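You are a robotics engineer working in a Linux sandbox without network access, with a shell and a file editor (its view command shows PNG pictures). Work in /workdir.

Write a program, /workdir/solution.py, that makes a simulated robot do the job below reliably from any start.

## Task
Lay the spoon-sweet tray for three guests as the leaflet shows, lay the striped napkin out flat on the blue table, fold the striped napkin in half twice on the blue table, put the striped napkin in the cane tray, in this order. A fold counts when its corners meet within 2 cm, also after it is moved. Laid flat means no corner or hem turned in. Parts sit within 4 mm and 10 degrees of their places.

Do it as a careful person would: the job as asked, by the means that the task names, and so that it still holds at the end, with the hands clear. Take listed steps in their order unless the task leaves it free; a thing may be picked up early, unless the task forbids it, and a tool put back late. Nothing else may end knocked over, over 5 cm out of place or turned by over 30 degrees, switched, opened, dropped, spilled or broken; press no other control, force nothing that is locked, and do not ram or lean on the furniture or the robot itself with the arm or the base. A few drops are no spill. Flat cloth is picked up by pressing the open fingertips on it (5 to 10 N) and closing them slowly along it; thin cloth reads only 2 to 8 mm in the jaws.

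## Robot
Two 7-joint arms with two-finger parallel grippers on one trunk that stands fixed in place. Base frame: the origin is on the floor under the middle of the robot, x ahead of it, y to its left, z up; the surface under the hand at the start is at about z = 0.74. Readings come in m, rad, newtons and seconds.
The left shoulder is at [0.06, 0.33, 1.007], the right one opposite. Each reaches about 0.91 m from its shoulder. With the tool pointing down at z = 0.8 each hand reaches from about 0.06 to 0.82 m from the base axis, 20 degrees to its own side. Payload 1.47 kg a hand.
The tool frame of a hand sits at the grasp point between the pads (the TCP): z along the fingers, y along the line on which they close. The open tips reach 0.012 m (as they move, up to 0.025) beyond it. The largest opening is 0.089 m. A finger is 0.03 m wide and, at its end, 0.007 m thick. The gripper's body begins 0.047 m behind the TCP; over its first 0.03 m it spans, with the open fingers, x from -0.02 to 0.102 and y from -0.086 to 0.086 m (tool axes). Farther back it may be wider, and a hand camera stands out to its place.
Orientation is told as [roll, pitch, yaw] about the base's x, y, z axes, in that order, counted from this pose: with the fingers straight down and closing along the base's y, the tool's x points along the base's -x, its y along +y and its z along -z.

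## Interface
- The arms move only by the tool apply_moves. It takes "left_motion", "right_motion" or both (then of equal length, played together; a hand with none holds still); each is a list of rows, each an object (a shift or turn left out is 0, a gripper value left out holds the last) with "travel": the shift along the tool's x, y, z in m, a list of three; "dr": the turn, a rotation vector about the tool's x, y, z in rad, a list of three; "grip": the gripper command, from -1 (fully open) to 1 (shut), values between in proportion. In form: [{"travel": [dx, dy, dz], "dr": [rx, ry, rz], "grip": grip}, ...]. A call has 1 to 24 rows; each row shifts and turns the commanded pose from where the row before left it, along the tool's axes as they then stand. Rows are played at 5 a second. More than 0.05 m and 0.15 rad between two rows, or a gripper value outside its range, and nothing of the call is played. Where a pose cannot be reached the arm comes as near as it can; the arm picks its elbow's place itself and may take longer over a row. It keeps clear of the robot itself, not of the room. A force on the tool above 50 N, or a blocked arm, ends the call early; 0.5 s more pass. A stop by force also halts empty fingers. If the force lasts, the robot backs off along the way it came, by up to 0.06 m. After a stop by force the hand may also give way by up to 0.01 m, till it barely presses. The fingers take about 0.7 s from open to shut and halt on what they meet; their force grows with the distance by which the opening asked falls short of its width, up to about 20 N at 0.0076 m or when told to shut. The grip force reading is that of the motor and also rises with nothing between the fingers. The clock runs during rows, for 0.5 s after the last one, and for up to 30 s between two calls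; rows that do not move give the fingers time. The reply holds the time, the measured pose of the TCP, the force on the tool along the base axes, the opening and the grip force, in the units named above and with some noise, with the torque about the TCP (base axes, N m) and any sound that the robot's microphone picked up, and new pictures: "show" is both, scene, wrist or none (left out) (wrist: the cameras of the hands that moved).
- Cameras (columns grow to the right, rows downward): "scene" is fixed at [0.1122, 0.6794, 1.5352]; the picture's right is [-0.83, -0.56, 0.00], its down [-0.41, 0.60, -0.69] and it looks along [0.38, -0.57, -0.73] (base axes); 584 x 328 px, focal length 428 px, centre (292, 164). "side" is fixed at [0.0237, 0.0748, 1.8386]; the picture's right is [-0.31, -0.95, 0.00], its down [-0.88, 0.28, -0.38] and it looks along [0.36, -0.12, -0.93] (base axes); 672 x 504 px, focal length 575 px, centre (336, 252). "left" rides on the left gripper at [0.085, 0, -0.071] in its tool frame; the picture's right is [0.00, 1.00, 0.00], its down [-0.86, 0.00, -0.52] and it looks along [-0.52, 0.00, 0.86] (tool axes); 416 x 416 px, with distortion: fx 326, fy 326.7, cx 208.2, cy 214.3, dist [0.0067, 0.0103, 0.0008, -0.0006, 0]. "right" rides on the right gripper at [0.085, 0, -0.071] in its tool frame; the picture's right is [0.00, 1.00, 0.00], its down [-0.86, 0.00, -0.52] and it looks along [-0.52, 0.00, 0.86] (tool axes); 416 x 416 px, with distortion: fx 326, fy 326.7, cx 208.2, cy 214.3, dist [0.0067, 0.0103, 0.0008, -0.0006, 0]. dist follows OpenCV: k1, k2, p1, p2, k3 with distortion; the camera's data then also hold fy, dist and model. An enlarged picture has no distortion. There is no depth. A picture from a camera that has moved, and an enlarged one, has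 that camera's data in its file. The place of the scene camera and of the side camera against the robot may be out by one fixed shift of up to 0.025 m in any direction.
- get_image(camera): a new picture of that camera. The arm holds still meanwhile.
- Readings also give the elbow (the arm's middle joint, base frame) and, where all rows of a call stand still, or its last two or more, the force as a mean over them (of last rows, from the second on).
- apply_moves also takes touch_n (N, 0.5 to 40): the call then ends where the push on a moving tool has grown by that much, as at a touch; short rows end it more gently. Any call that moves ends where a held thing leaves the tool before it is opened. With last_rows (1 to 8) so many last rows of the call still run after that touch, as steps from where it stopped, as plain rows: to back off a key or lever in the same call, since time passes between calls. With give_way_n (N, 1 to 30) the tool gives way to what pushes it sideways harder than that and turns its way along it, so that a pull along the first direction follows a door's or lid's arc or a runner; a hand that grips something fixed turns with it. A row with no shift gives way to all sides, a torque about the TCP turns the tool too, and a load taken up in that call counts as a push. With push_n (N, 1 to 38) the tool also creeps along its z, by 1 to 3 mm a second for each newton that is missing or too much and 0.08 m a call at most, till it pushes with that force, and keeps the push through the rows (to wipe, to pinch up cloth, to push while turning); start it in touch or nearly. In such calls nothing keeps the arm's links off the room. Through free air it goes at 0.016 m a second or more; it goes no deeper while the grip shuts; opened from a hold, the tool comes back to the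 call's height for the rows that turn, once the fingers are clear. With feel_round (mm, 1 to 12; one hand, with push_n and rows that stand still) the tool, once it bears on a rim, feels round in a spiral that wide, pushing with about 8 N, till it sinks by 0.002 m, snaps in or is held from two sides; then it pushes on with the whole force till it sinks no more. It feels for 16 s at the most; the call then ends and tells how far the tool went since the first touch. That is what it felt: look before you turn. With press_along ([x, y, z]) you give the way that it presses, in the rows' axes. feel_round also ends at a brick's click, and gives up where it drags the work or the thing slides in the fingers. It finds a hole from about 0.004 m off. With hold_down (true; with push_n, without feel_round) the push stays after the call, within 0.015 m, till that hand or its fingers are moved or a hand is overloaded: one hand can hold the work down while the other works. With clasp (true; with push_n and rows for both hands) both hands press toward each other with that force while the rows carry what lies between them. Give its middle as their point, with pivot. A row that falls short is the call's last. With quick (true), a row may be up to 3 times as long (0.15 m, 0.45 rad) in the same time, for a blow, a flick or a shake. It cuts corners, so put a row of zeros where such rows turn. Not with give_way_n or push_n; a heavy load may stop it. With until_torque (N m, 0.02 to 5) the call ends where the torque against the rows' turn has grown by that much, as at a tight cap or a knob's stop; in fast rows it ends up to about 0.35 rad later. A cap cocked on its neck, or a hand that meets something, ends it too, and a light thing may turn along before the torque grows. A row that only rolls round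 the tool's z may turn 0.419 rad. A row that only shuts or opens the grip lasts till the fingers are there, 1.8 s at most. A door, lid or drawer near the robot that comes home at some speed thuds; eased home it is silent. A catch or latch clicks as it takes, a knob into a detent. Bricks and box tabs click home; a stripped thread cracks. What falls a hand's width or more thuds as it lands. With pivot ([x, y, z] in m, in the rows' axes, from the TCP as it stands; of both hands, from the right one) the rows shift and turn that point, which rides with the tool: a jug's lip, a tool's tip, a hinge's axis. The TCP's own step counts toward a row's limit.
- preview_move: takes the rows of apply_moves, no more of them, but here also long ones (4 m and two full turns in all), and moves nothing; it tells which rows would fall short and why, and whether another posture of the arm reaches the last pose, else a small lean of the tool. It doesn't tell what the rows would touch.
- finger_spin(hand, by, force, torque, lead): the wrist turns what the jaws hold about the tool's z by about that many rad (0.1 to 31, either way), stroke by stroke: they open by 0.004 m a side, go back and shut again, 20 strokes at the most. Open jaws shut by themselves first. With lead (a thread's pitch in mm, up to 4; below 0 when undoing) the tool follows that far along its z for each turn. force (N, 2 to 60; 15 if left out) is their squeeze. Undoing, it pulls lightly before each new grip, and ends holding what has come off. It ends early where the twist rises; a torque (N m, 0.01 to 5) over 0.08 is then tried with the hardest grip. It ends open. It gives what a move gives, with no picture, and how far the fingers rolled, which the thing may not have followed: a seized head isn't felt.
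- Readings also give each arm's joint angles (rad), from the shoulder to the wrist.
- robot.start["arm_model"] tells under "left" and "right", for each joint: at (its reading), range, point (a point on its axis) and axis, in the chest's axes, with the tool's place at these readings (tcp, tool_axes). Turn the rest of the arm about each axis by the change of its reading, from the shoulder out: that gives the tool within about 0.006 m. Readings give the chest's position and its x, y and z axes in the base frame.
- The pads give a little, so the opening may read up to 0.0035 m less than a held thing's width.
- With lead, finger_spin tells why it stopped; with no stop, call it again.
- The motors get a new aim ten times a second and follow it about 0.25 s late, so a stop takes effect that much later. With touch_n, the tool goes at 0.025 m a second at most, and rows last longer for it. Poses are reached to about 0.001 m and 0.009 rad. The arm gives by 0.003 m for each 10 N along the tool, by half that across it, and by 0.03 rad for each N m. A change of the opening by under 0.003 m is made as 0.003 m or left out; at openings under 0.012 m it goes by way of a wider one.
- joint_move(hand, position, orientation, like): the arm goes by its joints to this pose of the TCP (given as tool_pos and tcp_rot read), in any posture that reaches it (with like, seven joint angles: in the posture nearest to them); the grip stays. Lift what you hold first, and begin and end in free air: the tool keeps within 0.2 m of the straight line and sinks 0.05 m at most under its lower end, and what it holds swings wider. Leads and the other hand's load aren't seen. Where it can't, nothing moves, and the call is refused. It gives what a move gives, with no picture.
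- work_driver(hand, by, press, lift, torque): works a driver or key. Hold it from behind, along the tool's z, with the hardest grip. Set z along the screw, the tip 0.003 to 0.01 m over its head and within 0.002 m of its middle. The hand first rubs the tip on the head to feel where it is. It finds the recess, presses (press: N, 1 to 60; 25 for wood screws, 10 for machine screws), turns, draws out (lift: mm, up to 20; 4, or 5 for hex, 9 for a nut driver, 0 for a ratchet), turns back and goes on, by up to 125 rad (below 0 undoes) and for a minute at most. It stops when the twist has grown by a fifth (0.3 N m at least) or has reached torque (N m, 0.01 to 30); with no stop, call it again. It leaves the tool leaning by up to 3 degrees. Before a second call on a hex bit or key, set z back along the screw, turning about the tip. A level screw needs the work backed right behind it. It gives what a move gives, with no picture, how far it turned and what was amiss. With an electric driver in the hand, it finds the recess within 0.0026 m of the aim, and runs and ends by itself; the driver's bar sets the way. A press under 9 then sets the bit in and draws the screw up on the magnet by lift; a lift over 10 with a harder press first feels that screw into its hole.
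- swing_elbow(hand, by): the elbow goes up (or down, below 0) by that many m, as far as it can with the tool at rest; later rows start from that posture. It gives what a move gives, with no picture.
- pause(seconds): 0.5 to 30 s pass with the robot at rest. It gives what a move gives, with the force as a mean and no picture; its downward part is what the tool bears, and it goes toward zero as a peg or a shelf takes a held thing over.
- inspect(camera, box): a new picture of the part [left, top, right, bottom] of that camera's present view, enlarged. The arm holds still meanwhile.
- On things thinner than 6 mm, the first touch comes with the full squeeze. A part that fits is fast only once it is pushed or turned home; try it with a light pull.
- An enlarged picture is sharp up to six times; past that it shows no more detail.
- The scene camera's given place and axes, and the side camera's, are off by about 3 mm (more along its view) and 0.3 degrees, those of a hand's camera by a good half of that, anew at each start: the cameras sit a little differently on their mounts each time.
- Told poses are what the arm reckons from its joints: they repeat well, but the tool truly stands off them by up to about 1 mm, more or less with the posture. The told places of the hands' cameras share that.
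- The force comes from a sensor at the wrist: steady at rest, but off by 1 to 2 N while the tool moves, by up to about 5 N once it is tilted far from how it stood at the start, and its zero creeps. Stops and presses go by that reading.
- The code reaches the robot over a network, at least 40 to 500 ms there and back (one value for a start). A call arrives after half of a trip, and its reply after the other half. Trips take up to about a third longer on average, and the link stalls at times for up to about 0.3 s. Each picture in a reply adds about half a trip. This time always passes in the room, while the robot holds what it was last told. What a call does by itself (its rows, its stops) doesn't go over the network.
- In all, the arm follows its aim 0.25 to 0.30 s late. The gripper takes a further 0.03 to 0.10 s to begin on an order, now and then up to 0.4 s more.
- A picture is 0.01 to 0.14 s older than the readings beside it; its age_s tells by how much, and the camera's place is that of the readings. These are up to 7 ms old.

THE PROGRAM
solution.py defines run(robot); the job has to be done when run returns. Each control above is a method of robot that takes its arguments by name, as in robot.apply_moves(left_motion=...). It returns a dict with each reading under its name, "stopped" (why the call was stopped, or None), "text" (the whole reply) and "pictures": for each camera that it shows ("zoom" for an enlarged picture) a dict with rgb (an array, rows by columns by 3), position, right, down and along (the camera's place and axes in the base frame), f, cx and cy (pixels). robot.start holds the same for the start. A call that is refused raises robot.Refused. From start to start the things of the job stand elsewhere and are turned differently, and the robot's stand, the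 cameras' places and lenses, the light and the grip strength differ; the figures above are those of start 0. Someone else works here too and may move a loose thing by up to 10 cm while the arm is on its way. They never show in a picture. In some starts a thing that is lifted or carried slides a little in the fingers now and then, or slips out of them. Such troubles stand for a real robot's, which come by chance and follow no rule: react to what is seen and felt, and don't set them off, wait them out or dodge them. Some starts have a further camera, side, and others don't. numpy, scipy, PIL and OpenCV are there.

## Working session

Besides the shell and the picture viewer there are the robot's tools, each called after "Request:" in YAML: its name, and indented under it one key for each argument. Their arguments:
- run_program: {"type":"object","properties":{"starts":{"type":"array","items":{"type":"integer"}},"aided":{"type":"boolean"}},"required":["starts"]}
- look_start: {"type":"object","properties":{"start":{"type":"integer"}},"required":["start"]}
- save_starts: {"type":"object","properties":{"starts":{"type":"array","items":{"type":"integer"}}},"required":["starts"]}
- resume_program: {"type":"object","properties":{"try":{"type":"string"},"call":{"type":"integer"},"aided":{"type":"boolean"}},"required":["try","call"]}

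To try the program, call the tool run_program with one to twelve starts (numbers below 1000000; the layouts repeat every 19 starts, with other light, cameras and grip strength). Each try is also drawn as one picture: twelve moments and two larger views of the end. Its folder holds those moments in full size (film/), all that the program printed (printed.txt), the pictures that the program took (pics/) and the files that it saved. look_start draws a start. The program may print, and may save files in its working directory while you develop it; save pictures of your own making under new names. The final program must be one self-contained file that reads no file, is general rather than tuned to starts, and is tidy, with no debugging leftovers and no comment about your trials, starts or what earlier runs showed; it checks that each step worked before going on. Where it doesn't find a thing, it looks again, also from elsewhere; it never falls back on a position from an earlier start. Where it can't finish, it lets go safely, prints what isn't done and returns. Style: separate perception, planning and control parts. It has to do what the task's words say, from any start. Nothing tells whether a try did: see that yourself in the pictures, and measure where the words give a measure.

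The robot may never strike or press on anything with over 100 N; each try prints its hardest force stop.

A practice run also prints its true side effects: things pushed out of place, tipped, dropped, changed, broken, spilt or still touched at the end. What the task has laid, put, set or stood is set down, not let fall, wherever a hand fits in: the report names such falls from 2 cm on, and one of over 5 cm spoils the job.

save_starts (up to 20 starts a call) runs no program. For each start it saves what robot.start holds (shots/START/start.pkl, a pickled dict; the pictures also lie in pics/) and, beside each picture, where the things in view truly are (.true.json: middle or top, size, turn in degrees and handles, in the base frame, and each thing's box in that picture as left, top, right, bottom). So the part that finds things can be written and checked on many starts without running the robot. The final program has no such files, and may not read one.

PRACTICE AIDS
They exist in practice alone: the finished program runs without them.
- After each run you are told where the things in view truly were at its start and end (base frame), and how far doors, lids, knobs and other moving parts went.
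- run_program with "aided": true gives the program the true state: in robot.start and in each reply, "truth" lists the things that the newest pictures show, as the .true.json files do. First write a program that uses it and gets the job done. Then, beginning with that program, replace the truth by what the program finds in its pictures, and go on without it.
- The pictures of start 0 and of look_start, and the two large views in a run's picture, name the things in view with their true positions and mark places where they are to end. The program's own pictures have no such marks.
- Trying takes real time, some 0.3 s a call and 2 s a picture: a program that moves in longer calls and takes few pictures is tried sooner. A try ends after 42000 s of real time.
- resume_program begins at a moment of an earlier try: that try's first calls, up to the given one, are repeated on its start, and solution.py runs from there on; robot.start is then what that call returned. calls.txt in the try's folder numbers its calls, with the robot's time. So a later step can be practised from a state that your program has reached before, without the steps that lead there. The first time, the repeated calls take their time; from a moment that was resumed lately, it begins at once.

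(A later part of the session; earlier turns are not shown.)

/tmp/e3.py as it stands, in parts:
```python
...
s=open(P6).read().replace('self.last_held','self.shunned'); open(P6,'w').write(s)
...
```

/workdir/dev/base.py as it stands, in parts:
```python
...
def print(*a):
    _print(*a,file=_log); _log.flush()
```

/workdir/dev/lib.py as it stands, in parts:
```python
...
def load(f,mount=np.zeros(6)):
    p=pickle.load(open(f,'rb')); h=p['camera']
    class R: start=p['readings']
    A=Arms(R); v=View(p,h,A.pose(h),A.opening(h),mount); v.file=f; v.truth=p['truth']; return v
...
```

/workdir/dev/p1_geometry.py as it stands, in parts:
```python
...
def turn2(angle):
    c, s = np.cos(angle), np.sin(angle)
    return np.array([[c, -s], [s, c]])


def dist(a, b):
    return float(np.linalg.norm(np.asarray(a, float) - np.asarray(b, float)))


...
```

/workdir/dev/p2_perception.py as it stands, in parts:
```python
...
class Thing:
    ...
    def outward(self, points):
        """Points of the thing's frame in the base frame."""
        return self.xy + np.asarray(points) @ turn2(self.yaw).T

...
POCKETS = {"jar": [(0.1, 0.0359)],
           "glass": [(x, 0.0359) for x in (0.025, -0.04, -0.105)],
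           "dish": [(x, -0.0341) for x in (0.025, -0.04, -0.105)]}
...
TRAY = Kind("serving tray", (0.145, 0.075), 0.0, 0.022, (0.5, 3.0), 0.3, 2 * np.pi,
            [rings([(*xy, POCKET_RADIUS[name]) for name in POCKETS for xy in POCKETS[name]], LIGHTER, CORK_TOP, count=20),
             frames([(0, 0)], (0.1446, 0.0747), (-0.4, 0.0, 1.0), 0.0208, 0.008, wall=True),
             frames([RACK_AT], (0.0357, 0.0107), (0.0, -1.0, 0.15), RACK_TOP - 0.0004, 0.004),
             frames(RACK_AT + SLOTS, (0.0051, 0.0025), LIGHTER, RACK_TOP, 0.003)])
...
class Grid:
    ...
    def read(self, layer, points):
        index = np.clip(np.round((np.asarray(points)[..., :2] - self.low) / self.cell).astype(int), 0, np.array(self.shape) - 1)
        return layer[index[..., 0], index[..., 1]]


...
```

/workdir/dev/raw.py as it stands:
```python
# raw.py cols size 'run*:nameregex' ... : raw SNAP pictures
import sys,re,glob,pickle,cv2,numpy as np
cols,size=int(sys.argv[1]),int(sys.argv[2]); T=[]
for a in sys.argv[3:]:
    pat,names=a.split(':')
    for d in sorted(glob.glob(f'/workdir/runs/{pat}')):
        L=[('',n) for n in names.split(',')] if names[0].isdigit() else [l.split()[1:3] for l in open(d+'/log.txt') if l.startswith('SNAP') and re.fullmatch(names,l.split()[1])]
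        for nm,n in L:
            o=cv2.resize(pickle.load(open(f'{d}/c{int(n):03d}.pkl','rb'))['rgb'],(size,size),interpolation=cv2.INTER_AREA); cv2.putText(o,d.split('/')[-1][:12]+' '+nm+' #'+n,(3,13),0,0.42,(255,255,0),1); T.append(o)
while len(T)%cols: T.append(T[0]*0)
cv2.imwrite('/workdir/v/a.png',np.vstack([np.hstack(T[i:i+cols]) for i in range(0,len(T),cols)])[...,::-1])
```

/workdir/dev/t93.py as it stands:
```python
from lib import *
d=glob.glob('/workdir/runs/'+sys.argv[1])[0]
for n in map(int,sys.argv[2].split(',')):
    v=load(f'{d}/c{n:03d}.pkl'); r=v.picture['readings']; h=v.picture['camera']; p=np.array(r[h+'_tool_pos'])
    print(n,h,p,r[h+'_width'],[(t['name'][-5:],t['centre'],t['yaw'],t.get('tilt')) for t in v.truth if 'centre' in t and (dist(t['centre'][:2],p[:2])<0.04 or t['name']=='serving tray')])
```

```bash
cd /workdir/dev; sed -n 1,400p p2_perception.py
```

```text
# ======================================================================================
# Perception
# ======================================================================================

BRIGHTNESS = np.array([1.0, 1.0, 1.0]) / 3
WARMTH = np.array([1.0, 0.0, -1.0])
TABLE_TINT = np.array([-0.27, 0.0, 0.03])


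class View:
    """A hand camera's picture in log colours, with the table's colour as zero.
    `tint` stands in for that colour where the picture shows too little of the table."""

    def __init__(self, picture, hand, tool, opening, mount, tint=TABLE_TINT):
        self.picture, self.hand, self.tool = picture, hand, tool
        self.remount(mount)
        rgb = np.log(picture["rgb"].astype(np.float32) + 8)
        self.clear = np.ones(rgb.shape[:2], np.uint8)
        for side in (-1, 1):
            self.hide(tool.p + finger_corners(opening, side) @ tool.R.T)
        teal = rgb[..., 1] - rgb[..., 0]
        blue = (teal > 0.08) & (rgb[..., 2] - rgb[..., 0] > -0.08) & (self.clear > 0)
        if blue.sum() > 2000:
            table = np.median(rgb[blue & (teal > np.percentile(teal[blue], 75) - 0.08)], 0)
        else:
            table = np.median(rgb[..., 1]) + tint
        self.colour, self.tint = (rgb - table).astype(np.float32), table - table[1]

    def remount(self, mount):
        """Corrects the told camera place by a shift and a turn in the camera's own axes."""
        told = np.array([self.picture[axis] for axis in ("right", "down", "along")]).T
        self.eye = np.array(self.picture["position"]) + told @ mount[:3]
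        self.axes = told @ rotation(mount[3:])

    def project(self, points):
        """Pixel columns and rows of points; far outside the picture for points behind the camera."""
        p = self.picture
        local = (np.asarray(points, float) - self.eye) @ self.axes
        depth = np.maximum(local[..., 2], 1e-3)
        x, y = local[..., 0] / depth, local[..., 1] / depth
        k1, k2, p1, p2, _ = p.get("dist", np.zeros(5))
        r2 = np.minimum(x * x + y * y, 1.5)
        gain = 1 + k1 * r2 + k2 * r2 * r2
        x, y = x * gain + 2 * p1 * x * y + p2 * (r2 + 2 * x * x), y * gain + p1 * (r2 + 2 * y * y) + 2 * p2 * x * y
        uv = np.stack([p["cx"] + p["f"] * x, p["cy"] + p.get("fy", p["f"]) * y], -1) - 0.5
        return np.where(local[..., 2:] > 1e-3, np.clip(uv, -5000, 5000), -5000)

    def hide(self, corners):
        """Marks the part of the picture that a body with these corners covers."""
        corners = corners[(corners - self.eye) @ self.axes[:, 2] > 0.01]
        if len(corners) > 2:
            cv2.fillConvexPoly(self.clear, cv2.convexHull(self.project(corners).round().astype(np.int32)), 0)

    def without(self, things):
        """The same view with all that these things cover hidden."""
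        view = copy.copy(self)
        view.clear = self.clear.copy()
        for thing in things:
            view.hide(thing.corners(0.002))
        return view

    def sees(self, points):
        """The share of these points that is in sight."""
        return self.sample(np.reshape(points, (1, -1, 3)))[1].mean()

    def sample(self, points):
        """Colours at a two-dimensional array of points, and where they are in sight."""
        uv = self.project(points).astype(np.float32)
        colour = cv2.remap(self.colour, uv, None, cv2.INTER_LINEAR, borderMode=cv2.BORDER_REPLICATE)
        return colour, cv2.remap(self.clear, uv, None, cv2.INTER_NEAREST) > 0


def finger_corners(opening, side):
    tip = tip_length(opening)
    return np.array([[x, side * (opening / 2 + y), tip - z] for x in (-0.017, 0.017)
                     for y, z in ((-0.001, -0.002), (0.009, -0.002), (-0.001, 0.045), (0.03, 0.045))])


@dataclass
class Edge:
    """A level edge of a thing, in the thing's frame. `contrast` weighs the colours so that they rise outward.
    An edge that tops a `wall` is sharp only where that wall faces away from the camera."""
    points: np.ndarray
    normals: np.ndarray
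    contrast: np.ndarray
    height: float
    wall: bool = False


def rings(circles, contrast, height, count=32):
    normals = heading(np.arange(count) * 2 * np.pi / count).T
    return Edge(np.vstack([np.array([x, y]) + r * normals for x, y, r in circles]),
                np.tile(normals, (len(circles), 1)), np.array(contrast), height)


def frames(centres, half, contrast, height, spacing, wall=False):
    points, normals = [], []
    for centre, axis, side in itertools.product(centres, (0, 1), (-1, 1)):
        normal = side * np.eye(2)[axis]
        count = max(2, round(2 * half[1 - axis] / spacing))
        for along in np.linspace(-1, 1, count + 2)[1:-1] * half[1 - axis]:
            points.append(np.array(centre) + normal * half[axis] + np.eye(2)[1 - axis] * along)
            normals.append(normal)
    return Edge(np.array(points), np.array(normals), np.array(contrast), height, wall)


def lines(stretches, contrast, height):
    """An edge of straight stretches, each with its middle, its normal and half of its length."""
    points = [np.add(middle, turn2(np.pi / 2) @ normal * along) for middle, normal, half in stretches
              for along in np.linspace(-half, half, 8)]
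    return Edge(np.array(points), np.repeat([normal for _, normal, _ in stretches], 8, 0), np.array(contrast), height)


@dataclass(eq=False)
class Kind:
    """What one kind of thing looks like, and the room it takes: a box with rounded corners."""
    name: str
    half: tuple
    radius: float
    height: float
    warmth: tuple = (0.0, 0.0)
    least_match: float = 0.5
    period: float = 0.0
    edges: list = field(default_factory=list)


@dataclass(eq=False)
class Thing:
    kind: Kind
    xy: np.ndarray
    yaw: float = 0.0
    lift: float = 0.0
    score: float = 0.0

    def outward(self, points):
        """Points of the thing's frame in the base frame."""
        return self.xy + np.asarray(points) @ turn2(self.yaw).T

    def inward(self, points):
        return (np.asarray(points)[..., :2] - self.xy) @ turn2(self.yaw)

    def gap(self, points):
        """Level distance of points from the thing; below zero inside it."""
        over = np.abs(self.inward(points)) - self.kind.half
        return np.linalg.norm(np.maximum(over, 0), axis=-1) + np.minimum(over.max(-1), 0) - self.kind.radius

    def corners(self, margin=0.0):
        around = heading(np.arange(0.5, 12) * np.pi / 6).T
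        outline = self.outward(np.sign(around) * self.kind.half + around * (self.kind.radius + margin))
        return np.vstack([lifted(outline, self.lift + h) for h in (0.0, self.kind.height + margin)])


CORK_TOP, POCKET_FLOOR, RACK_TOP = 0.016, 0.008, 0.042
POCKETS = {"jar": [(0.1, 0.0359)],
           "glass": [(x, 0.0359) for x in (0.025, -0.04, -0.105)],
           "dish": [(x, -0.0341) for x in (0.025, -0.04, -0.105)]}
POCKET_RADIUS = {"jar": 0.0258, "glass": 0.0211, "dish": 0.0191}
SLOTS = [(-0.024, 0.0), (0.0, 0.0), (0.024, 0.0)]
RACK_AT = np.array([0.0991, -0.0357])
LIGHTER, COOLER = np.array([0.5, 0.5, 0.0]), np.array([-0.7, 0.0, 0.7])

TRAY = Kind("serving tray", (0.145, 0.075), 0.0, 0.022, (0.5, 3.0), 0.3, 2 * np.pi,
            [rings([(*xy, POCKET_RADIUS[name]) for name in POCKETS for xy in POCKETS[name]], LIGHTER, CORK_TOP, count=20),
             frames([(0, 0)], (0.1446, 0.0747), (-0.4, 0.0, 1.0), 0.0208, 0.008, wall=True),
             frames([RACK_AT], (0.0357, 0.0107), (0.0, -1.0, 0.15), RACK_TOP - 0.0004, 0.004),
             frames(RACK_AT + SLOTS, (0.0051, 0.0025), LIGHTER, RACK_TOP, 0.003)])
JAR = Kind("jar", (0, 0), 0.0245, 0.068, (0.7, 3.0), 0.3, 0.0, [rings([(0, 0, 0.0225)], (-0.9, 0.0, 0.1), 0.0675)])
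GLASS = Kind("glass", (0, 0), 0.024, 0.075, (-0.25, 0.4), 0.2, 0.0,
             [rings([(0, 0, 0.0218)], -LIGHTER, 0.075), rings([(0, 0, 0.0239)], LIGHTER, 0.075)])
DISH = Kind("dish", (0, 0), 0.029, 0.032, (0.22, 0.95), 0.4, 0.0, [rings([(0, 0, 0.0263)], (-0.9, -0.3, 0.5), 0.0313)])
BLOCK = Kind("fork block", (0.042, 0.022), 0.0, 0.034, (0.6, 3.0), 0.35, np.pi,
             [frames([(0, 0)], (0.042, 0.022), COOLER, 0.0074, 0.003)])
BASKET = Kind("cane tray", (0.095, 0.095), 0.0, 0.022, (0.35, 3.0), 0.5, np.pi / 2,
              [frames([(0, 0)], (0.095, 0.095), COOLER, 0.022, 0.008, wall=True)])
LEAFLET = Kind("leaflet", (0.1, 0.21), 0.0, 0.0, (0.25, 3.0), 0.25, 2 * np.pi,
               [Edge(np.array([(-0.1, y) for y in np.linspace(-0.205, 0.205, 60)]), np.tile((-1.0, 0.0), (60, 1)),
                     np.array([-0.2, -0.4, -0.4]), 0.002)])
RACK = Kind("rack", (0.036, 0.0105), 0.0, RACK_TOP, period=np.pi,
            edges=[frames([(0, 0)], (0.0357, 0.0107), (0.0, -1.0, 0.15), RACK_TOP - 0.0004, 0.004),
                   frames(SLOTS, (0.0051, 0.0025), LIGHTER, RACK_TOP, 0.003)])
POCKET = {name: Kind("pocket", (0, 0), radius, CORK_TOP, edges=[rings([(0, 0, radius)], LIGHTER, CORK_TOP)])
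          for name, radius in POCKET_RADIUS.items()}
FALLEN_GLASS = Kind("fallen glass", (0.0375, 0.022), 0.0, 0.044, least_match=0.09, period=np.pi)
FALLEN_JAR = Kind("fallen jar", (0.034, 0.0245), 0.0, 0.049, (0.2, 3.0), 0.25, 2 * np.pi,
                  [lines([((x, y * 0.0245), (0, y), 0.006) for x in (-0.026, 0.016) for y in (-1, 1)], LIGHTER, 0.0245),
                   lines([((x, 0), (way, 0), 0.014) for x, way in ((-0.016, 1), (0.01, -1), (0.023, 1))], LIGHTER, 0.045)])
FORK = Kind("fork", (0.0, 0.004), 0.0055, 0.104, period=np.pi)
FORK_TOP = Kind("fork top", (0, 0), 0.0055, 0.1, (0.1, 0.9), 0.2, 0.0, [rings([(0, 0, 0.0054)], -1.5 * BRIGHTNESS, 0.0985, 24)])
FORK_FOOT_IN_BLOCK, FORK_FOOT_IN_RACK, TINES_REACH = 0.008, 0.016, 0.0036
SEATS = [(kind, place) for kind in (JAR, GLASS, DISH) for place in POCKETS[kind.name]]
STOOD_UP = {FALLEN_JAR: JAR, FALLEN_GLASS: GLASS}


class Grid:
    """Square cells over a part of the table; rows run along x."""

    def __init__(self, low, high, cell):
        self.low, self.cell = np.array(low, float), cell
        self.shape = tuple(np.ceil((np.array(high) - low) / cell).astype(int))
        self.xy = self.low + np.moveaxis(np.indices(self.shape), 0, -1) * cell

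    @staticmethod
    def around(xy, reach, cell):
        return Grid(np.array(xy) - reach, np.array(xy) + reach, cell)

    def read(self, layer, points):
        index = np.clip(np.round((np.asarray(points)[..., :2] - self.low) / self.cell).astype(int), 0, np.array(self.shape) - 1)
        return layer[index[..., 0], index[..., 1]]


def edge_field(views, grid, edge, lift):
    """The direction of an edge's colour step at each cell, as the mean over the views that see the cell."""
    total, count = np.zeros(grid.shape + (2,), np.float32), np.zeros(grid.shape, np.float32)
    for view in views:
        colour, seen = view.sample(lifted(grid.xy, lift + edge.height))
        shade = (colour @ edge.contrast).astype(np.float32)
        step = np.stack([cv2.Sobel(shade, -1, 0, 1), cv2.Sobel(shade, -1, 1, 0)], -1) / 4
        seen = cv2.erode(seen.astype(np.uint8), None)
        total += step * (seen / np.sqrt((step ** 2).sum(-1) + 0.12 ** 2))[..., None]
        count += seen
    return total / np.maximum(count, 1)[..., None]


def colour_field(views, grid, height, test):
    """At each cell, the share of the views seeing it in which its colour passes a test."""
    total, count = np.zeros(grid.shape, np.float32), np.zeros(grid.shape, np.float32)
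    for view in views:
        colour, seen = view.sample(lifted(grid.xy, height))
        total += seen * test(colour)
        count += seen
    return total / np.maximum(count, 1)


def streak_field(views, grid, heights):
    """How much narrow light streaks run through each cell, and their way as a doubled angle."""
    total, count = np.zeros(grid.shape, np.complex64), np.zeros(grid.shape, np.float32)
    for view in views:
        colour, seen = view.sample(lifted(grid.xy, heights))
        light = cv2.morphologyEx(colour, cv2.MORPH_TOPHAT, cv2.getStructuringElement(cv2.MORPH_ELLIPSE, (11, 11))).min(-1)
        step = (cv2.Sobel(light, -1, 0, 1) + 1j * cv2.Sobel(light, -1, 1, 0)) / 4
        seen = cv2.erode(seen.astype(np.uint8), None)
        total -= seen * step ** 2 / (np.abs(step) ** 2 + 0.06 ** 2)
        count += seen
    return total / np.maximum(count, 1)


def gather(layer, offsets, weights, cell):
    """At each cell, the weighted mean of a layer at these offsets from it."""
    cells = np.round(offsets / cell).astype(int)
    middle = np.abs(cells).max()
    kernel = np.zeros((2 * middle + 1,) * 2, np.float32)
    np.add.at(kernel, tuple(cells.T + middle), weights / len(cells))
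    return cv2.filter2D(layer, -1, kernel, borderType=cv2.BORDER_CONSTANT)


def find(views, kind, grid, ground, count=1, yaws=None, taken=(), lift=0.0):
    """The places on a ground, best first, where a kind's edges and colour match and no `taken` thing stands."""
    edges = kind.edges[:2]
    coolest, warmest = (-3.0, 3.0) if kind is GLASS and lift else kind.warmth
    if yaws is None:
        yaws = np.arange(0, max(kind.period, 1e-6), 1.5 * grid.cell / (np.hypot(*kind.half) + kind.radius))
    fields = [edge_field(views, grid, edge, lift) for edge in edges]
    top = colour_field(views, grid, lift + kind.height, lambda c: (c @ WARMTH > coolest) & (c @ WARMTH < warmest))
    spots = np.mgrid[-1:1:7j, -1:1:7j].reshape(2, -1).T * (0.7 * np.array(kind.half) + 0.55 * kind.radius)
    best, best_yaw = np.zeros(grid.shape), np.zeros(grid.shape)
    for yaw in yaws:
        turn = turn2(yaw)
        score = sum(gather(steps[..., axis], edge.points @ turn.T, edge.normals @ turn[axis], grid.cell)
                    for edge, steps in zip(edges, fields) for axis in (0, 1)) / len(edges)
        score *= gather(top, spots @ turn.T, 1.0, grid.cell)
        best_yaw[score > best] = yaw
        best = np.maximum(best, score)
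    if ground:
        best[ground.gap(grid.xy) > 0.005] = 0
    found = []
    while len(found) < count:
        for thing in (*taken, *found[-1:]):
            best[thing.gap(grid.xy) < 0.7 * (min(kind.half) + kind.radius)] = 0
        cell = np.unravel_index(best.argmax(), grid.shape)
        if best[cell] < kind.least_match * (0.65 if lift else 1):
            break
        found.append(fit(views, Thing(kind, grid.xy[cell], best_yaw[cell], lift)))
        found[-1].match = best[cell]
    return found


def find_fallen_glass(views, grid, tray, table):
    """Where light streaks run side by side for the length of a glass and no farther, on the table or on the tray."""
    def band(layer, yaw, first, last):
        return gather(layer, patch(np.arange(first, last, 0.002), np.linspace(-0.02, 0.02, 21)) @ turn2(yaw).T, 1.0, grid.cell)

    gap = tray.gap(grid.xy)
    warm = ndimage.binary_dilation(colour_field(views, grid, 0.022, lambda colour: colour @ WARMTH > 0.5) > 0.3, iterations=3)
    streaks = streak_field(views, grid, 0.022 + CORK_TOP * (gap < 0)) * (table.gap(grid.xy) < -0.005) * ((gap < -0.008) | ~warm)
    best, found = FALLEN_GLASS.least_match, []
    for yaw in np.arange(0, np.pi, np.pi / 36):
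        along = (streaks * np.exp(-2j * yaw)).real.astype(np.float32)
        halves = band(along, yaw, -0.035, 0.0), band(along, yaw, 0.001, 0.036)
        beyond = np.maximum(band(along, yaw, -0.075, -0.044), 0) + np.maximum(band(along, yaw, 0.045, 0.076), 0)
        score = (4 * np.minimum(*halves) + sum(halves)) / 6 - beyond / 2
        cell = np.unravel_index(score.argmax(), grid.shape)
        if score[cell] > best:
            best, found = score[cell], [Thing(FALLEN_GLASS, grid.xy[cell], yaw, CORK_TOP * (gap[cell] < 0), 0.8)]
            found[0].match = best
    return found


def sight_edges(view, thing, reach):
    """Looks for the thing's edges within reach of where they should be.
    Gives the model's points, normals and heights, the rays on which they were found, and how many are in sight."""
    offsets = np.linspace(-reach, reach, 33)
    pixel = dist(view.eye, lifted(thing.xy, thing.lift + thing.kind.height)) / view.picture["f"]
    blur = max(0.6 * pixel / (offsets[1] - offsets[0]), 0.7)
    columns, in_sight = [], 0
    for edge in thing.kind.edges:
        points, normals = thing.outward(edge.points), edge.normals @ turn2(thing.yaw).T
        line = lifted(points[:, None] + offsets[:, None] * normals[:, None], thing.lift + edge.height)
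        colour, seen = view.sample(line)
        seen = seen.all(1) & ~(edge.wall & (((view.eye[:2] - points) * normals).sum(1) > 0))
        step = ndimage.gaussian_filter1d(colour @ edge.contrast, blur, axis=1, order=1, mode="nearest")
        peak, rows = step.argmax(1), np.arange(len(points))
        good = seen & (peak > 0) & (peak < len(offsets) - 1) & (step[rows, peak] * blur > 0.015)
        rays = (line[rows, peak] - view.eye) @ view.axes
        columns.append([a[good] for a in (edge.points, edge.normals, np.full(len(points), edge.height), rays)])
        in_sight += seen.sum()
    return [np.concatenate(parts) for parts in zip(*columns)], in_sight


def misfit(view, sighting, thing):
    """How far the sighted edges lie outside the thing's, in pixels."""
    points, normals, heights, rays = sighting
    rays = rays @ view.axes.T
    rays = rays * ((TABLE_Z + thing.lift + heights - view.eye[2]) / rays[:, 2])[:, None]
    off = ((thing.inward(view.eye + rays) - points) * normals).sum(1)
    return off * view.picture["f"] / np.linalg.norm(rays, axis=1)


FREE, UNTURNED = (20, 20, 2), (300, 300, 1000)
MOUNT_TRUST = (2400, 2400, 2400, 1200, 1200, 1200)


def fit(views, guess, reaches=(0.006, 0.003, 0.002), trust=FREE, mount=None):
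    """Moves a thing onto its edges in the views; its score is the share of the edge points in sight that agree.
    `trust` weighs the guess's x, y and yaw. With `mount`, the camera's correction is fitted too, in place."""
    def placed(x):
        return Thing(guess.kind, guess.xy + x[:2], guess.yaw + x[2] * (guess.kind.period > 0), guess.lift)

    def misfits(x):
        if mount is not None:
            mount[:] = x[3:]
            for view in views:
                view.remount(mount)
        return np.concatenate([misfit(view, s, placed(x)) for view, (s, _) in zip(views, sightings)])

    def residuals(x, scale):
        off = misfits(x) / scale
        return np.append(scale * np.sign(off) * np.sqrt(np.log1p(off ** 2)), x * prior)

    x = np.concatenate([np.zeros(3), [] if mount is None else mount])
    prior = np.array(trust + MOUNT_TRUST)[:len(x)]
    for reach in reaches:
        sightings = [sight_edges(view, placed(x), reach) for view in views]
        x = optimize.least_squares(residuals, x, x_scale=1 / prior, args=[max(0.6, 200 * reach)]).x
    thing = placed(x)
    agreeing = (np.abs(misfits(x)) < 1.5).sum()
    thing.score = agreeing / max(sum(n for _, n in sightings), min(40, 0.4 * sum(len(e.points) for e in guess.kind.edges)))
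    return thing


def fork_foot(view, foot):
    """Where the foot of a held fork is in the tool's frame, from the streak that its tines make against the table.
    None if there is no such streak, or anything else behind it."""
    grid = Grid((-0.012, -0.008), (0.014, 0.008), 0.0002)
    colour, _ = view.sample(view.tool.p + np.dstack([grid.xy, np.full(grid.shape, foot[2])]) @ view.tool.R.T)
    odd = ndimage.gaussian_filter(np.linalg.norm(colour - np.median(colour, 1, keepdims=True), axis=-1), 1.5)
    ridge, behind = odd[:, 20:-20].max(1), max(odd[:, :12].max(), odd[:, -12:].max(), odd[-10:].max())
    if behind > 0.17 or ridge[:10].max() < behind + 0.03:
        return None
    faint = np.flatnonzero(ridge > max(behind + 0.02, 0.08))[-1]
    end = np.flatnonzero(ridge > 0.5 * ridge[max(faint - 15, 0):faint + 1].max())[-1]
    return np.array([grid.xy[end, 0, 0] - TINES_REACH, grid.xy[0, odd[max(end - 15, 0):end + 1].sum(0).argmax(), 1], foot[2]])


def box_round(points):
    """The smallest rectangle round points of the table."""
    centre, size, angle = cv2.minAreaRect(points.astype(np.float32))
    return Thing(Kind("box", np.array(size) / 2, 0.0, 0.0), np.array(centre), np.radians(angle))


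def is_table(colour):
    return (np.abs(colour @ WARMTH) < 0.22) & (np.abs(colour @ [-0.5, 1.0, -0.5]) < 0.12)


def find_table(views, grid):
    """The table top, as the box around the largest patch of its colour."""
    blue = ndimage.binary_opening(colour_field(views, grid, 0.0, is_table) > 0.7, iterations=3)
    labels, _ = ndimage.label(blue)
    return box_round(grid.xy[labels == np.argmax(np.bincount(labels[blue]))])
```

```bash
cd /workdir/dev; sed -n 400,525p p2_perception.py; grep -n -A16 'def calibration_poses' p3_planning.py;  python3 raw.py 6 250 '072*319:30,32,34,36,38,70' '072*337:29,31,33,35,37,99'
```

```text
    return box_round(grid.xy[labels == np.argmax(np.bincount(labels[blue]))])


class Scene:
    """What is known about the things on the table."""
    AREA, BACK = ((0.12, -0.74), (1.0, 0.82)), ((0.55, -0.45), (1.2, 0.6))

    def __init__(self):
        self.table = self.tray = self.block = self.basket = self.leaflet = self.napkin = None
        self.loose, self.seated = [], []
        self.forks_in_block, self.forks_in_rack = list(SLOTS), []

    def seat(self, kind, place):
        return Thing(kind, self.tray.outward(place), self.tray.yaw, POCKET_FLOOR)

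    def rack(self):
        return Thing(RACK, self.tray.outward(RACK_AT), self.tray.yaw)

    def block_fork(self, slot):
        return Thing(FORK, self.block.outward(slot), self.block.yaw, FORK_FOOT_IN_BLOCK)

    def rack_fork(self, slot):
        return Thing(FORK, self.tray.outward(RACK_AT + slot), self.tray.yaw, FORK_FOOT_IN_RACK)

    def standing(self):
        """The things that stand on the table itself."""
        return [thing for thing in (self.tray, self.basket, self.leaflet, self.block, *self.loose) if thing]

    def upright(self):
        """The parts that can hide something of the tray or the fork block."""
        return (self.loose + [self.seat(*seat) for seat in self.seated]
                + [self.block_fork(slot) for slot in self.forks_in_block if self.block]
                + [self.rack_fork(slot) for slot in self.forks_in_rack])

    def solids(self):
        """All that a hand has to keep clear of."""
        solids = self.upright() + [thing for thing in (self.tray, self.block, self.basket) if thing]
        if self.tray:
            solids.append(self.rack())
        if self.leaflet:
            solids += [Thing(Kind("leaflet", (0.1 - 0.015 * step, 0.215), 0.0, 0.046 * (step + 1)),
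                             self.leaflet.outward((0.015 * step, 0)), self.leaflet.yaw) for step in range(6)]
        return solids

    def missing(self, kind):
        """How many parts of a kind are neither seated nor found elsewhere."""
        kinds = [seat[0] for seat in self.seated] + [STOOD_UP.get(part.kind, part.kind) for part in self.loose]
        return len(POCKETS[kind.name]) - kinds.count(kind)

    def credible(self, part):
        """Tells a true part from a chance likeness and from its picture on the leaflet."""
        return part.score > 0.62 and not (self.leaflet and self.leaflet.gap(part.xy) < 0.03)

    def survey(self, views, strays):
        """Finds all things anew in views from high up, if asked also parts in odd places. Tells whether nothing is missing."""
        def best(kind, cell, count=1, yaws=None):
            return find(views, kind, Grid(*self.AREA, cell), self.table, count, yaws, self.standing())

        self.table = find_table(views, Grid(*self.AREA, 0.004))
        known, self.loose = (self.tray, self.basket, self.leaflet, self.block), []
        self.tray = self.block = self.basket = self.leaflet = None
        near = None if known[0] is None else known[0].yaw + np.arange(-1, 1, 0.03)
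        self.tray = (best(TRAY, 0.003, yaws=near) or known[:1])[0]
        self.basket = (best(BASKET, 0.003) or known[1:2])[0]
        self.leaflet = (find(views, LEAFLET, Grid(*self.BACK, 0.004), None, 1, np.arange(-0.8, 0.8, 0.025), self.standing())
                        or known[2:3])[0]
        near = None if known[3] is None else known[3].yaw + np.arange(-1.5, 1.5, 0.06)
        self.block = (best(BLOCK, 0.002, yaws=near) or known[3:])[0]
        for kind in (JAR, DISH, GLASS):
            found = [part for part in best(kind, 0.0015, self.missing(kind) + 1) if self.credible(part)] if self.missing(kind) else []
            self.loose += found[:self.missing(kind)]
        cloth = Cloth(views, Grid(*self.AREA, 0.002), self)
        self.napkin = cloth.centre if cloth.found else self.napkin
        if not all((self.tray, self.basket, self.block, cloth.found)):
            return False
        for kind in (JAR, DISH, GLASS):
            if strays and self.missing(kind):
                self.loose += self.stray(views, kind)
        return len(self.loose) + len(self.seated) == len(SEATS)

    def stray(self, views, kind):
        """The likeliest part of a kind that has fallen over or has come to stand on the tray, if there is one."""
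        views = [view.without([solid for solid in self.solids() if solid is not self.tray]) for view in views]
        area, tray = Grid(*self.AREA, 0.0015), Grid.around(self.tray.xy, 0.18, 0.0015)
        found = find(views, kind, tray, self.tray, taken=self.upright(), lift=(POCKET_FLOOR + CORK_TOP) / 2)
        if kind is GLASS:
            found += find_fallen_glass(views, area, self.tray, self.table)
        if kind is JAR:
            found += find(views, FALLEN_JAR, area, self.table, 3, taken=[Thing(NAPKIN, self.napkin)])
            found += find(views, FALLEN_JAR, tray, self.tray, lift=CORK_TOP)
        note('STRAY', [(t.kind.name, t.xy, round(t.yaw, 2), round(t.match, 2), round(t.score, 2)) for t in found])
        return sorted(filter(self.credible, found), key=lambda part: part.score)[-1:]

    def refresh(self, view, thing, held=(), least_shift=0.0):
        """Brings a thing up to date from a close view, also if it was moved. Tells whether it was found.
        From a view that is too poor for fine work, shifts under `least_shift` are not believed."""
        views = [view.without([other for other in (*self.upright(), *held) if other is not thing])]
        if thing.kind is FALLEN_GLASS:
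            found = (find_fallen_glass(views, Grid.around(thing.xy, 0.18, 0.0015), self.tray, self.table) or [replace(thing, score=0)])[0]
        else:
            found = fit(views, thing, (0.009, 0.004, 0.002))
        if found.score < 0.7 and thing.kind not in STOOD_UP:
            yaws = thing.yaw + np.arange(-0.8, 0.8, 0.03) if thing.kind.period else None
            grid = Grid.around(thing.xy, 0.15 + np.hypot(*thing.kind.half), 0.003 if thing.kind.half[0] > 0.05 else 0.0015)
            others = [other for other in self.standing() if other is not thing]
            found = max([found, *find(views, thing.kind, grid, self.table, 1, yaws, others)], key=lambda t: t.score)
        note('   refresh', thing.kind.name, found.xy, found.xy - thing.xy, found.yaw - thing.yaw, found.score)
        thing.score, seen = found.score, found.score >= (0.3 if thing.kind is FALLEN_JAR else 0.5)
        if seen and dist(found.xy, thing.xy) >= least_shift:
            thing.xy, thing.yaw, thing.lift = found.xy, found.yaw, found.lift
        return seen

    def fork_lean(self, view, slot):
        """How far beside its slot a view from above shows the top of a fork in the rack."""
        fork = self.rack_fork(slot)
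        tops = find([view], FORK_TOP, Grid.around(fork.xy, 0.022, 0.0005), Thing(Kind("lane", (0.0, 0.007), 0.0, 0.0), fork.xy, fork.yaw), lift=fork.lift)
        note('LEAN', slot[0], [(1000 * fork.inward(top.xy), top.match, top.score) for top in tops])
        return max([abs(fork.inward(top.xy)[1]) for top in tops], default=0.0)

    def align_tray(self, view, landmark, *held):
        """Shifts the tray by what a view shows of one of its pockets or its rack. Tells whether that was seen."""
        found = fit([view.without([*self.upright(), *held])], landmark, (0.006, 0.003, 0.0015), UNTURNED)
        note('   align', (found.xy - landmark.xy) * 1000, found.score)
        if found.score >= 0.65:
            self.tray.xy = self.tray.xy + found.xy - landmark.xy
        return found.score >= 0.65
171:def calibration_poses(hand, tray, solids):
172-    """Upright poses over the tray, at two heights and turned both ways."""
173-    out = tray.xy - SHOULDER[hand][:2]
174-    for radius, low in itertools.product(np.arange(np.clip(np.linalg.norm(out), 0.31, 0.68), 0.3, -0.01), (0.11, 0.15, 0.19)):
175-        spot = SHOULDER[hand][:2] + unit(out) * radius
176-        poses = [Pose(lifted(spot, low + rise), bearing(out) + turn * np.pi)
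177-                 for turn, rise in ((0.5, 0.13), (0.5, 0.0), (1.0, 0.0), (1.5, 0.0), (1.5, 0.13))]
178-        if (min(reach_margin(hand, pose) for pose in poses) > 0.01
179-                and clearance(poses, hand_points(MAX_OPENING), solids).min() > 0.015):
180-            break
181-    return poses
182-
```

View /workdir/v/a.png

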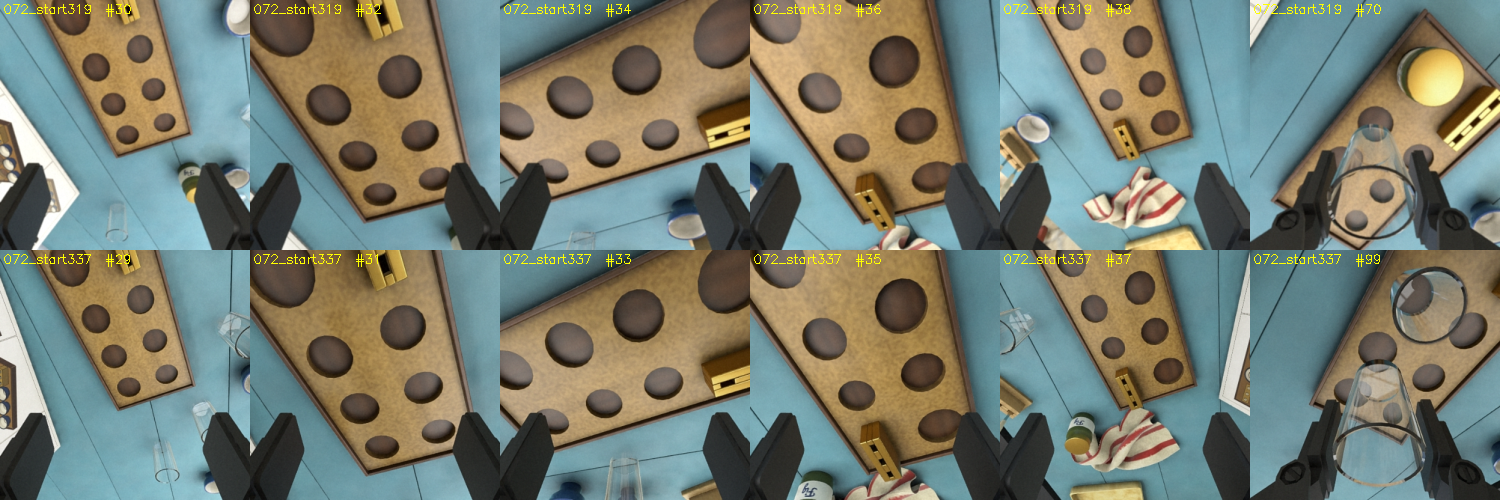

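```bash
cd /workdir/dev; OMP_NUM_THREADS=1 python3 t93.py '072*337' 58,68,91,99,130,279,285,313,414,424,448,588,595 | sed 's/(. tray., //'; grep -E '^  #(67|98|284|423|594) ' ../runs/072_start337/log.txt | cut -c1-120; grep -E '^DOWN' ../runs/072_start337/log.txt | sed -n 30,34p; grep -h '^mount left' ../runs/06[0-7]*/log.txt ../runs/072*/log.txt | sed -E 's/[][]//g' | awk '{for(i=3;i<=8;i++){s[i]+=$i*$i}; n++} END{for(i=3;i<=8;i++) printf "%.2f ", sqrt(s[i]/n); print n}'
```

```text
58 left [0.3305 0.2635 0.9059] 0.0635 [[0.49, 0.22, 0.761], -82.0, 0), ('glass', [0.333, 0.264, 0.778], 159.0, 0)]
68 left [0.5293 0.2011 0.8865] 0.046 [[0.49, 0.22, 0.761], -82.0, 0), ('glass', [0.529, 0.201, 0.854], 138.0, 2)]
91 left [0.4376 0.4063 0.9041] 0.0638 [[0.49, 0.22, 0.761], -82.0, 0), ('glass', [0.438, 0.405, 0.778], -21.0, 0)]
99 left [0.5204 0.2649 0.8857] 0.046 [[0.49, 0.22, 0.761], -82.0, 0), ('glass', [0.519, 0.266, 0.853], -83.0, 1)]
130 left [0.5208 0.266  0.8858] 0.046 [[0.49, 0.22, 0.761], -82.0, 0), ('glass', [0.519, 0.268, 0.854], -83.0, 2)]
279 left [0.4279 0.4061 0.9052] 0.0635 [[0.49, 0.22, 0.761], -82.0, 0), ('glass', [0.428, 0.405, 0.778], -25.0, 0)]
285 left [0.5195 0.2659 0.8867] 0.0452 [[0.49, 0.22, 0.761], -82.0, 0), ('glass', [0.519, 0.267, 0.854], -87.0, 1)]
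313 left [0.521  0.2648 0.9134] 0.0559 [[0.49, 0.22, 0.761], -82.0, 0), ('glass', [0.52, 0.265, 0.786], -87.0, 0)]
414 left [0.601  0.5143 0.9054] 0.0635 [[0.49, 0.22, 0.761], -82.0, 0), ('glass', [0.607, 0.507, 0.778], -121.0, 0)]
424 left [0.5093 0.3296 0.8852] 0.0456 [[0.49, 0.22, 0.761], -82.0, 0), ('glass', [0.508, 0.331, 0.853], 167.0, 0)]
448 left [0.5125 0.3299 0.8866] 0.0456 [[0.49, 0.22, 0.761], -82.0, 0), ('glass', [0.511, 0.332, 0.855], 166.0, 1)]
588 left [0.2548 0.2776 0.878 ] 0.0726 [[0.487, 0.219, 0.761], -81.0, 0), (' dish', [0.255, 0.276, 0.756], -90.0, 0)]
595 left [0.4543 0.1901 0.8567] 0.0559 [[0.487, 0.219, 0.761], -81.0, 0), (' dish', [0.458, 0.194, 0.823], 158.0, 13)]
  #67 t128/276 travel<aim<put L P(0.5293 0.2011 h0.1465 y2.49 l0.00,-0.00) F[0.0,0.0,-0.6] w0.0460 g19
  #98 t176/332 travel<aim<put L P(0.5204 0.2649 h0.1457 y2.24 l-0.00,0.00) F[0.0,0.2,-0.9] w0.0460 g19
  #284 t439/786 travel<aim<put L P(0.5195 0.2659 h0.1467 y2.23 l0.00,0.00) F[-0.1,0.7,-0.7] w0.0452 g19
  #423 t677/1180 travel<aim<put L P(0.5093 0.3296 h0.1452 y2.23 l0.00,0.00) F[-0.6,0.3,-0.9] w0.0456 g19
  #594 t899/1624 travel<aim<put L P(0.4543 0.1901 h0.1167 y0.93 l0.12,0.16) F[-0.6,-0.2,0.0] w0.0559 g19
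DOWN glass 0 [0. 0.] 0.0 0.0159
DOWN glass 1 [ 0.  -1.6] 0.0 0.0157
DOWN glass 2 [0.  1.6] 0.0 0.0152
DOWN glass 3 [-1.5  0. ] 0.0 0.0078
DOWN glass 0 [0. 0.] 0.0 0.0158
1.03 0.91 1.90 1.45 1.02 0.51 48
```

```bash
cd /workdir/dev; cat > t94.py <<'EOF'
import glob,re,collections,numpy as np
C=collections.defaultdict(collections.Counter); first=collections.defaultdict(list); odd=[]
for d in sorted(glob.glob('/workdir/runs/0[3-7]*')):
    try: L=[l for l in open(d+'/log.txt') if l.startswith(('DOWN','SEATED','SETBACK'))]
    except: continue
    seq=[]
    for i,l in enumerate(L):
        if l.startswith('DOWN'):
            k=l.split()[1]; m=re.search(r'\[(.*)\]',l)
            if int(l.split()[2])==0: seq=[]
            seq.append((tuple(round(float(x),1) for x in m[1].split()),round(1000*float(l.split()[-1]),1)))
        elif seq and k!='fork':
            ok=l.startswith('SEATED') and l.split()[-1]=='True' and not (i+1<len(L) and 'not sit' in L[i+1])
            C[k][seq[-1][0] if ok else 'fail']+=1
            if ok: first[k].append(seq[-1][1])
            if not ok or len(seq)>5: odd.append((d[-12:],k,ok,l.split()[-1],[s[1] for s in seq[:3]],[s[1] for s in seq[-3:]],len(seq)))
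            seq=[]
for k in C: print(k,dict(C[k]),np.percentile(first[k],[0,5,50,95,99,100]))
for o in odd:
    if o[0][-3:] not in('319','337'): print(*o)
EOF
python3 t94.py
```

```text
jar {(0.0, 0.0): 108, (1.6, 0.0): 5, (0.0, 1.6): 3, 'fail': 1, (0.0, -1.6): 2} [ 7.5    7.7    8.1    8.7   10.864 11.5  ]
glass {(0.0, 0.0): 224, (0.0, 2.0): 4, (1.6, 0.0): 14, (-1.6, 0.0): 15, (-1.6, 2.0): 2, 'fail': 27, (0.0, -2.0): 1, (0.0, -1.6): 19, (1.5, 0.0): 18, (0.0, 1.6): 32, (-1.5, 0.0): 16, (-1.5, 1.6): 1, (-3.0, 0.0): 1, (-1.5, -1.6): 1} [ 4.4    7.6    8.     8.3    8.706 12.   ]
dish {(0.0, 0.0): 297, (1.6, 0.0): 2, (1.6, -2.0): 1, (0.0, -2.0): 1, (0.0, 2.0): 1, (-1.6, 0.0): 4, (-4.8, 2.0): 1, 'fail': 15, (0.0, 1.6): 4, (0.0, -1.6): 10, (-1.5, 0.0): 3, (-3.0, 1.6): 1, (1.5, 0.0): 2, (-1.5, -1.6): 1, (1.5, -1.6): 1} [ 7.4   7.74  8.1   9.48 11.26 14.1 ]
031_start162 glass True True [16.0, 16.2, 16.1] [15.9, 16.1, 8.1] 7
031_start163 dish True True [14.2, 14.2, 14.3] [22.1, 22.1, 14.1] 9
031_start165 glass False in [16.2, 15.9, 15.8] [14.4, 15.3, 15.8] 23
032_start181 dish True True [15.7, 15.0, 15.9] [15.7, 13.2, 11.7] 21
033_start187 dish False True [23.8, 24.8, 23.2] [23.2, 23.5, 20.7] 6
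033_start190 glass False in [15.9, 16.0, 15.7] [15.7, 15.1, 15.5] 19
033_start190 glass True True [16.1, 16.2, 16.0] [15.4, 16.1, 8.2] 15
033_start190 glass True True [15.8, 15.4, 15.8] [15.5, 15.4, 8.1] 10
033_start192 dish False in [15.4, 14.8, 14.8] [15.0, 12.7, 14.6] 19
033_start194 glass True True [15.2, 15.4, 15.3] [15.2, 15.7, 8.2] 8
034_start197 dish False in [15.2, 15.2, 14.3] [14.5, 13.4, 12.0] 27
034_start199 glass False in [16.1, 16.0, 15.8] [15.4, 14.7, 14.9] 27
034_start199 glass True True [16.0, 16.0, 16.0] [15.8, 15.7, 8.0] 9
034_start199 dish False in [15.6, 15.5, 14.8] [14.9, 13.4, 12.8] 27
034_start199 dish False in [15.3, 15.5, 15.3] [15.1, 13.2, 12.4] 27
034_start200 glass True True [16.1, 15.7, 15.8] [15.4, 15.4, 7.9] 8
034_start200 dish False in [16.0, 16.0, 15.9] [15.2, 13.3, 13.9] 27
034_start205 glass True True [15.9, 16.1, 15.8] [15.6, 15.8, 8.4] 12
034_start205 glass False in [15.2, 15.4, 15.4] [14.8, 14.3, 14.2] 27
045_start234 glass True True [15.6, 15.5, 15.5] [15.5, 15.4, 7.4] 10
045_start240 glass False in [15.6, 15.7, 15.6] [15.4, 14.8, 14.7] 27
045_start240 glass False in [15.7, 15.9, 15.5] [15.0, 14.5, 14.5] 27
045_start240 glass True True [15.6, 15.6, 15.4] [15.5, 15.4, 7.7] 9
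045_start240 dish False in [15.6, 15.2, 14.7] [14.6, 12.7, 13.0] 27
045_start240 dish False True [15.6, 15.6, 15.0] [15.8, 13.3, 11.5] 27
045_start240 dish False True [8.3] [8.3] 1
045_start240 dish False False [30.3, 30.6, 29.9] [30.4, 27.7, 23.8] 12
045_start241 glass False in [15.8, 15.7, 15.5] [15.0, 14.2, 14.7] 27
045_start250 dish False in [15.6, 14.8, 15.0] [14.7, 12.1, 13.6] 27
054_start254 jar False False [7.8] [7.8] 1
054_start260 glass False in [16.0, 15.9, 15.6] [15.3, 14.5, 14.7] 27
054_start262 glass True True [16.0, 15.9, 15.8] [15.8, 15.6, 7.7] 9
054_start262 glass False in [15.3, 15.4, 14.9] [15.1, 15.2, 15.2] 27
065_start281 glass False in [15.8, 15.9, 15.5] [15.4, 14.7, 14.8] 27
065_start284 glass True True [0.0, 0.0, 0.0] [0.0, 0.0, 5.4] 13
065_start289 glass True True [16.4, 16.0, 16.1] [16.2, 15.8, 8.3] 7
065_start291 glass True True [15.1, 15.1, 15.7] [15.8, 14.9, 8.3] 6
066_start294 glass True True [15.7, 15.7, 15.6] [15.0, 14.9, 7.6] 24
066_start297 dish True True [15.7, 15.3, 14.9] [12.6, 14.9, 11.4] 27
066_start299 glass False True [9.7] [9.7] 1
066_start299 glass False in [13.1, 13.2, 12.5] [11.6, 13.3, 13.1] 27
066_start299 dish False in [16.2, 15.9, 15.9] [13.5, 15.0, 14.6] 27
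066_start302 glass True True [16.2, 15.6, 15.7] [15.7, 15.3, 8.1] 8
066_start309 glass True True [15.1, 15.2, 16.0] [15.7, 14.6, 7.8] 6
066_start309 dish True True [15.3, 15.2, 15.2] [15.4, 15.2, 8.0] 10
067_start303 glass False in [15.8, 16.0, 15.2] [15.4, 14.6, 14.4] 27
067_start305 glass False in [15.4, 16.1, 15.1] [15.7, 15.1, 14.4] 27
067_start305 glass True True [15.3, 15.7, 15.5] [15.3, 15.3, 7.8] 11
067_start314 glass False True [15.5, 15.5, 16.1] [15.4, 15.8, 11.8] 13
067_start314 glass True True [17.5, 17.3, 18.4] [18.5, 17.7, 4.7] 6
067_start314 dish True True [15.9, 15.9, 15.9] [15.7, 15.7, 8.7] 6
067_start315 glass False in [15.5, 15.7, 15.7] [15.0, 13.7, 14.5] 27
072_start326 dish False True [10.4] [10.4] 1
```

```bash
cd /workdir/dev; cat > t95.py <<'EOF'
from lib import *
import re,pickle,collections
R=collections.defaultdict(list)
for d in sorted(glob.glob('/workdir/runs/0[3-7]*')):
    try: L=open(d+'/log.txt').read().split('\n')
    except: continue
    seq=[]; pics=[]
    for i,l in enumerate(L):
        m=re.match(r'  #(\d+) pic (\w+) look<aim',l)
        if m: pic=int(m[1]); fresh=True
        m=re.search(r'probe<put\S* [LR] P\((\S+) (\S+) h\S+ y(\S+)',l)
        if m: at=np.array([float(m[1]),float(m[2])]); yaw=float(m[3])
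        if l.startswith('DOWN'):
            k=l.split()[1]; off=tuple(round(float(x),1) for x in re.search(r'\[(.*)\]',l)[1].split())
            if int(l.split()[2])==0: seq=[]; errs=[]
            seq.append(off)
            if fresh and k in('glass','dish'):
                fresh=False
                try: p=pickle.load(open(f'{d}/c{pic:03d}.pkl','rb'))
                except: continue
                T=[t for t in p['truth'] or [] if t['name']=='serving tray' and 'centre' in t]; hp=np.array(p['readings'][p['camera']+'_tool_pos'])
                G=[t for t in p['truth'] or [] if t['name'].endswith(k) and dist(t['centre'],hp)<0.05]
                if T and G:
                    tr=Thing(TRAY,np.array(T[0]['centre'][:2]),np.radians(T[0]['yaw'])); g=np.array(G[0]['centre'][:2])+at-hp[:2]
                    e=min((g-tr.outward(q) for q in POCKETS[k]),key=np.linalg.norm)@turn2(yaw)*1000; errs.append((*np.round(e,1),G[0].get('tilt',-1)))
        elif l.startswith(('SEATED','SETBACK')) and seq:
            if errs: R[k,seq[-1] if l.startswith('SEATED') and len(seq)<6 else 'late' if l.startswith('SEATED') else 'fail'].append((d[-3:],errs))
            seq=[]
for key in sorted(R,key=str):
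    E=np.array([e[0] for _,e in R[key]]); print(key,len(E),E.mean(0).round(1),E.std(0).round(1))
    if key[1]=='fail': print('   ',*['%s:%s'%(s,' '.join('(%.1f,%.1f,t%d)'%x for x in e)) for s,e in R[key]])
EOF
OMP_NUM_THREADS=1 python3 t95.py
```

```text
('dish', 'fail') 10 [ 1.3 -1.1  3.5] [2.5 2.  6.7]
    192:(0.5,-3.5,t1) (2.9,-2.2,t6) 197:(1.3,-3.2,t0) (2.5,-1.5,t7) 199:(2.2,-3.4,t0) (5.0,-3.8,t8) 199:(1.6,-2.9,t1) (3.8,-1.7,t9) 200:(2.0,0.5,t0) (2.8,1.3,t3) 240:(2.6,-1.1,t0) (3.7,-2.6,t8) 250:(2.1,1.2,t0) (3.3,0.9,t9) 299:(-3.3,0.7,t0) (-3.8,1.0,t1) 337:(6.0,-1.3,t13) 337:(-2.4,2.0,t20)
('dish', 'late') 9 [-0.4 -1.3  2.6] [4.9 2.9 6.2]
('dish', (-1.5, 0.0)) 3 [ 2.6 -1.   1. ] [0.6 0.8 1.4]
('dish', (-1.6, 0.0)) 4 [ 1.7 -1.6  0. ] [0.5 0.9 0. ]
('dish', (0.0, -1.6)) 10 [-1.6  1.3  1. ] [1.7 0.9 1.6]
('dish', (0.0, -2.0)) 1 [-3.8  0.8  6. ] [0. 0. 0.]
('dish', (0.0, 0.0)) 299 [-0.2 -0.2  0.4] [1.1 1.2 1.6]
('dish', (0.0, 1.6)) 4 [ 0.6 -1.9  1.2] [1.6 0.6 1.6]
('dish', (0.0, 2.0)) 1 [-3.2  0.1  0. ] [0. 0. 0.]
('dish', (1.5, 0.0)) 1 [-1.8  2.8  0. ] [0. 0. 0.]
('dish', (1.6, 0.0)) 2 [-2.9  0.   0. ] [0.9 0.6 0. ]
('glass', 'fail') 17 [ 1.1 -1.2  1.4] [2.7 1.3 2.7]
    165:(2.4,-2.1,t0) (2.6,-3.4,t2) (0.8,-2.8,t3) (-0.2,-0.7,t4) (9.6,-3.2,t5) 190:(1.3,-1.7,t0) (1.5,-2.0,t0) 199:(2.5,-1.9,t1) (1.6,-1.4,t1) 205:(2.9,-0.4,t1) (3.8,-0.5,t2) 240:(1.6,-2.3,t1) (2.6,-1.4,t1) 240:(2.5,-2.1,t0) (2.8,-0.8,t1) 241:(2.5,-0.8,t1) (3.5,-1.1,t2) 260:(2.0,-0.5,t1) (2.9,-0.2,t2) 262:(1.4,-2.2,t2) (-0.1,-2.3,t1) 281:(2.2,0.7,t1) (2.6,1.3,t3) 299:(-9.4,2.5,t12) (-9.8,4.2,t13) 303:(1.4,-1.3,t0) (2.3,-0.1,t3) 305:(1.1,-0.1,t1) (1.3,0.1,t2) 315:(0.7,-1.6,t1) (2.6,-2.0,t3) 319:(0.8,-3.1,t1) (2.9,-2.5,t1) 319:(1.3,-2.3,t0) (2.7,-2.5,t2) 337:(1.6,-0.5,t1) (2.9,-0.7,t2)
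('glass', 'late') 22 [ 0.4 -0.9  1.9] [2.8 1.5 4.5]
('glass', (-1.5, 0.0)) 13 [ 1.8 -1.1  0.7] [0.7 1.  0.5]
('glass', (-1.6, 0.0)) 14 [ 1.6 -1.   0.8] [1.  0.7 0.4]
('glass', (0.0, -1.6)) 18 [-0.5  1.2  0.7] [1.2 0.6 0.4]
('glass', (0.0, -2.0)) 1 [0.1 2.6 0. ] [0. 0. 0.]
('glass', (0.0, 0.0)) 226 [-0.  -0.3  1. ] [1.2 1.1 2.1]
('glass', (0.0, 1.6)) 30 [ 0.1 -1.7  0.9] [1.3 0.7 0.5]
('glass', (0.0, 2.0)) 3 [-0.6 -0.9  1. ] [0.9 0.6 0.8]
('glass', (1.5, 0.0)) 17 [-2.2  0.2  0.7] [0.5 1.1 0.6]
('glass', (1.6, 0.0)) 14 [-1.9  0.2  0.5] [0.5 1.1 0.5]
```

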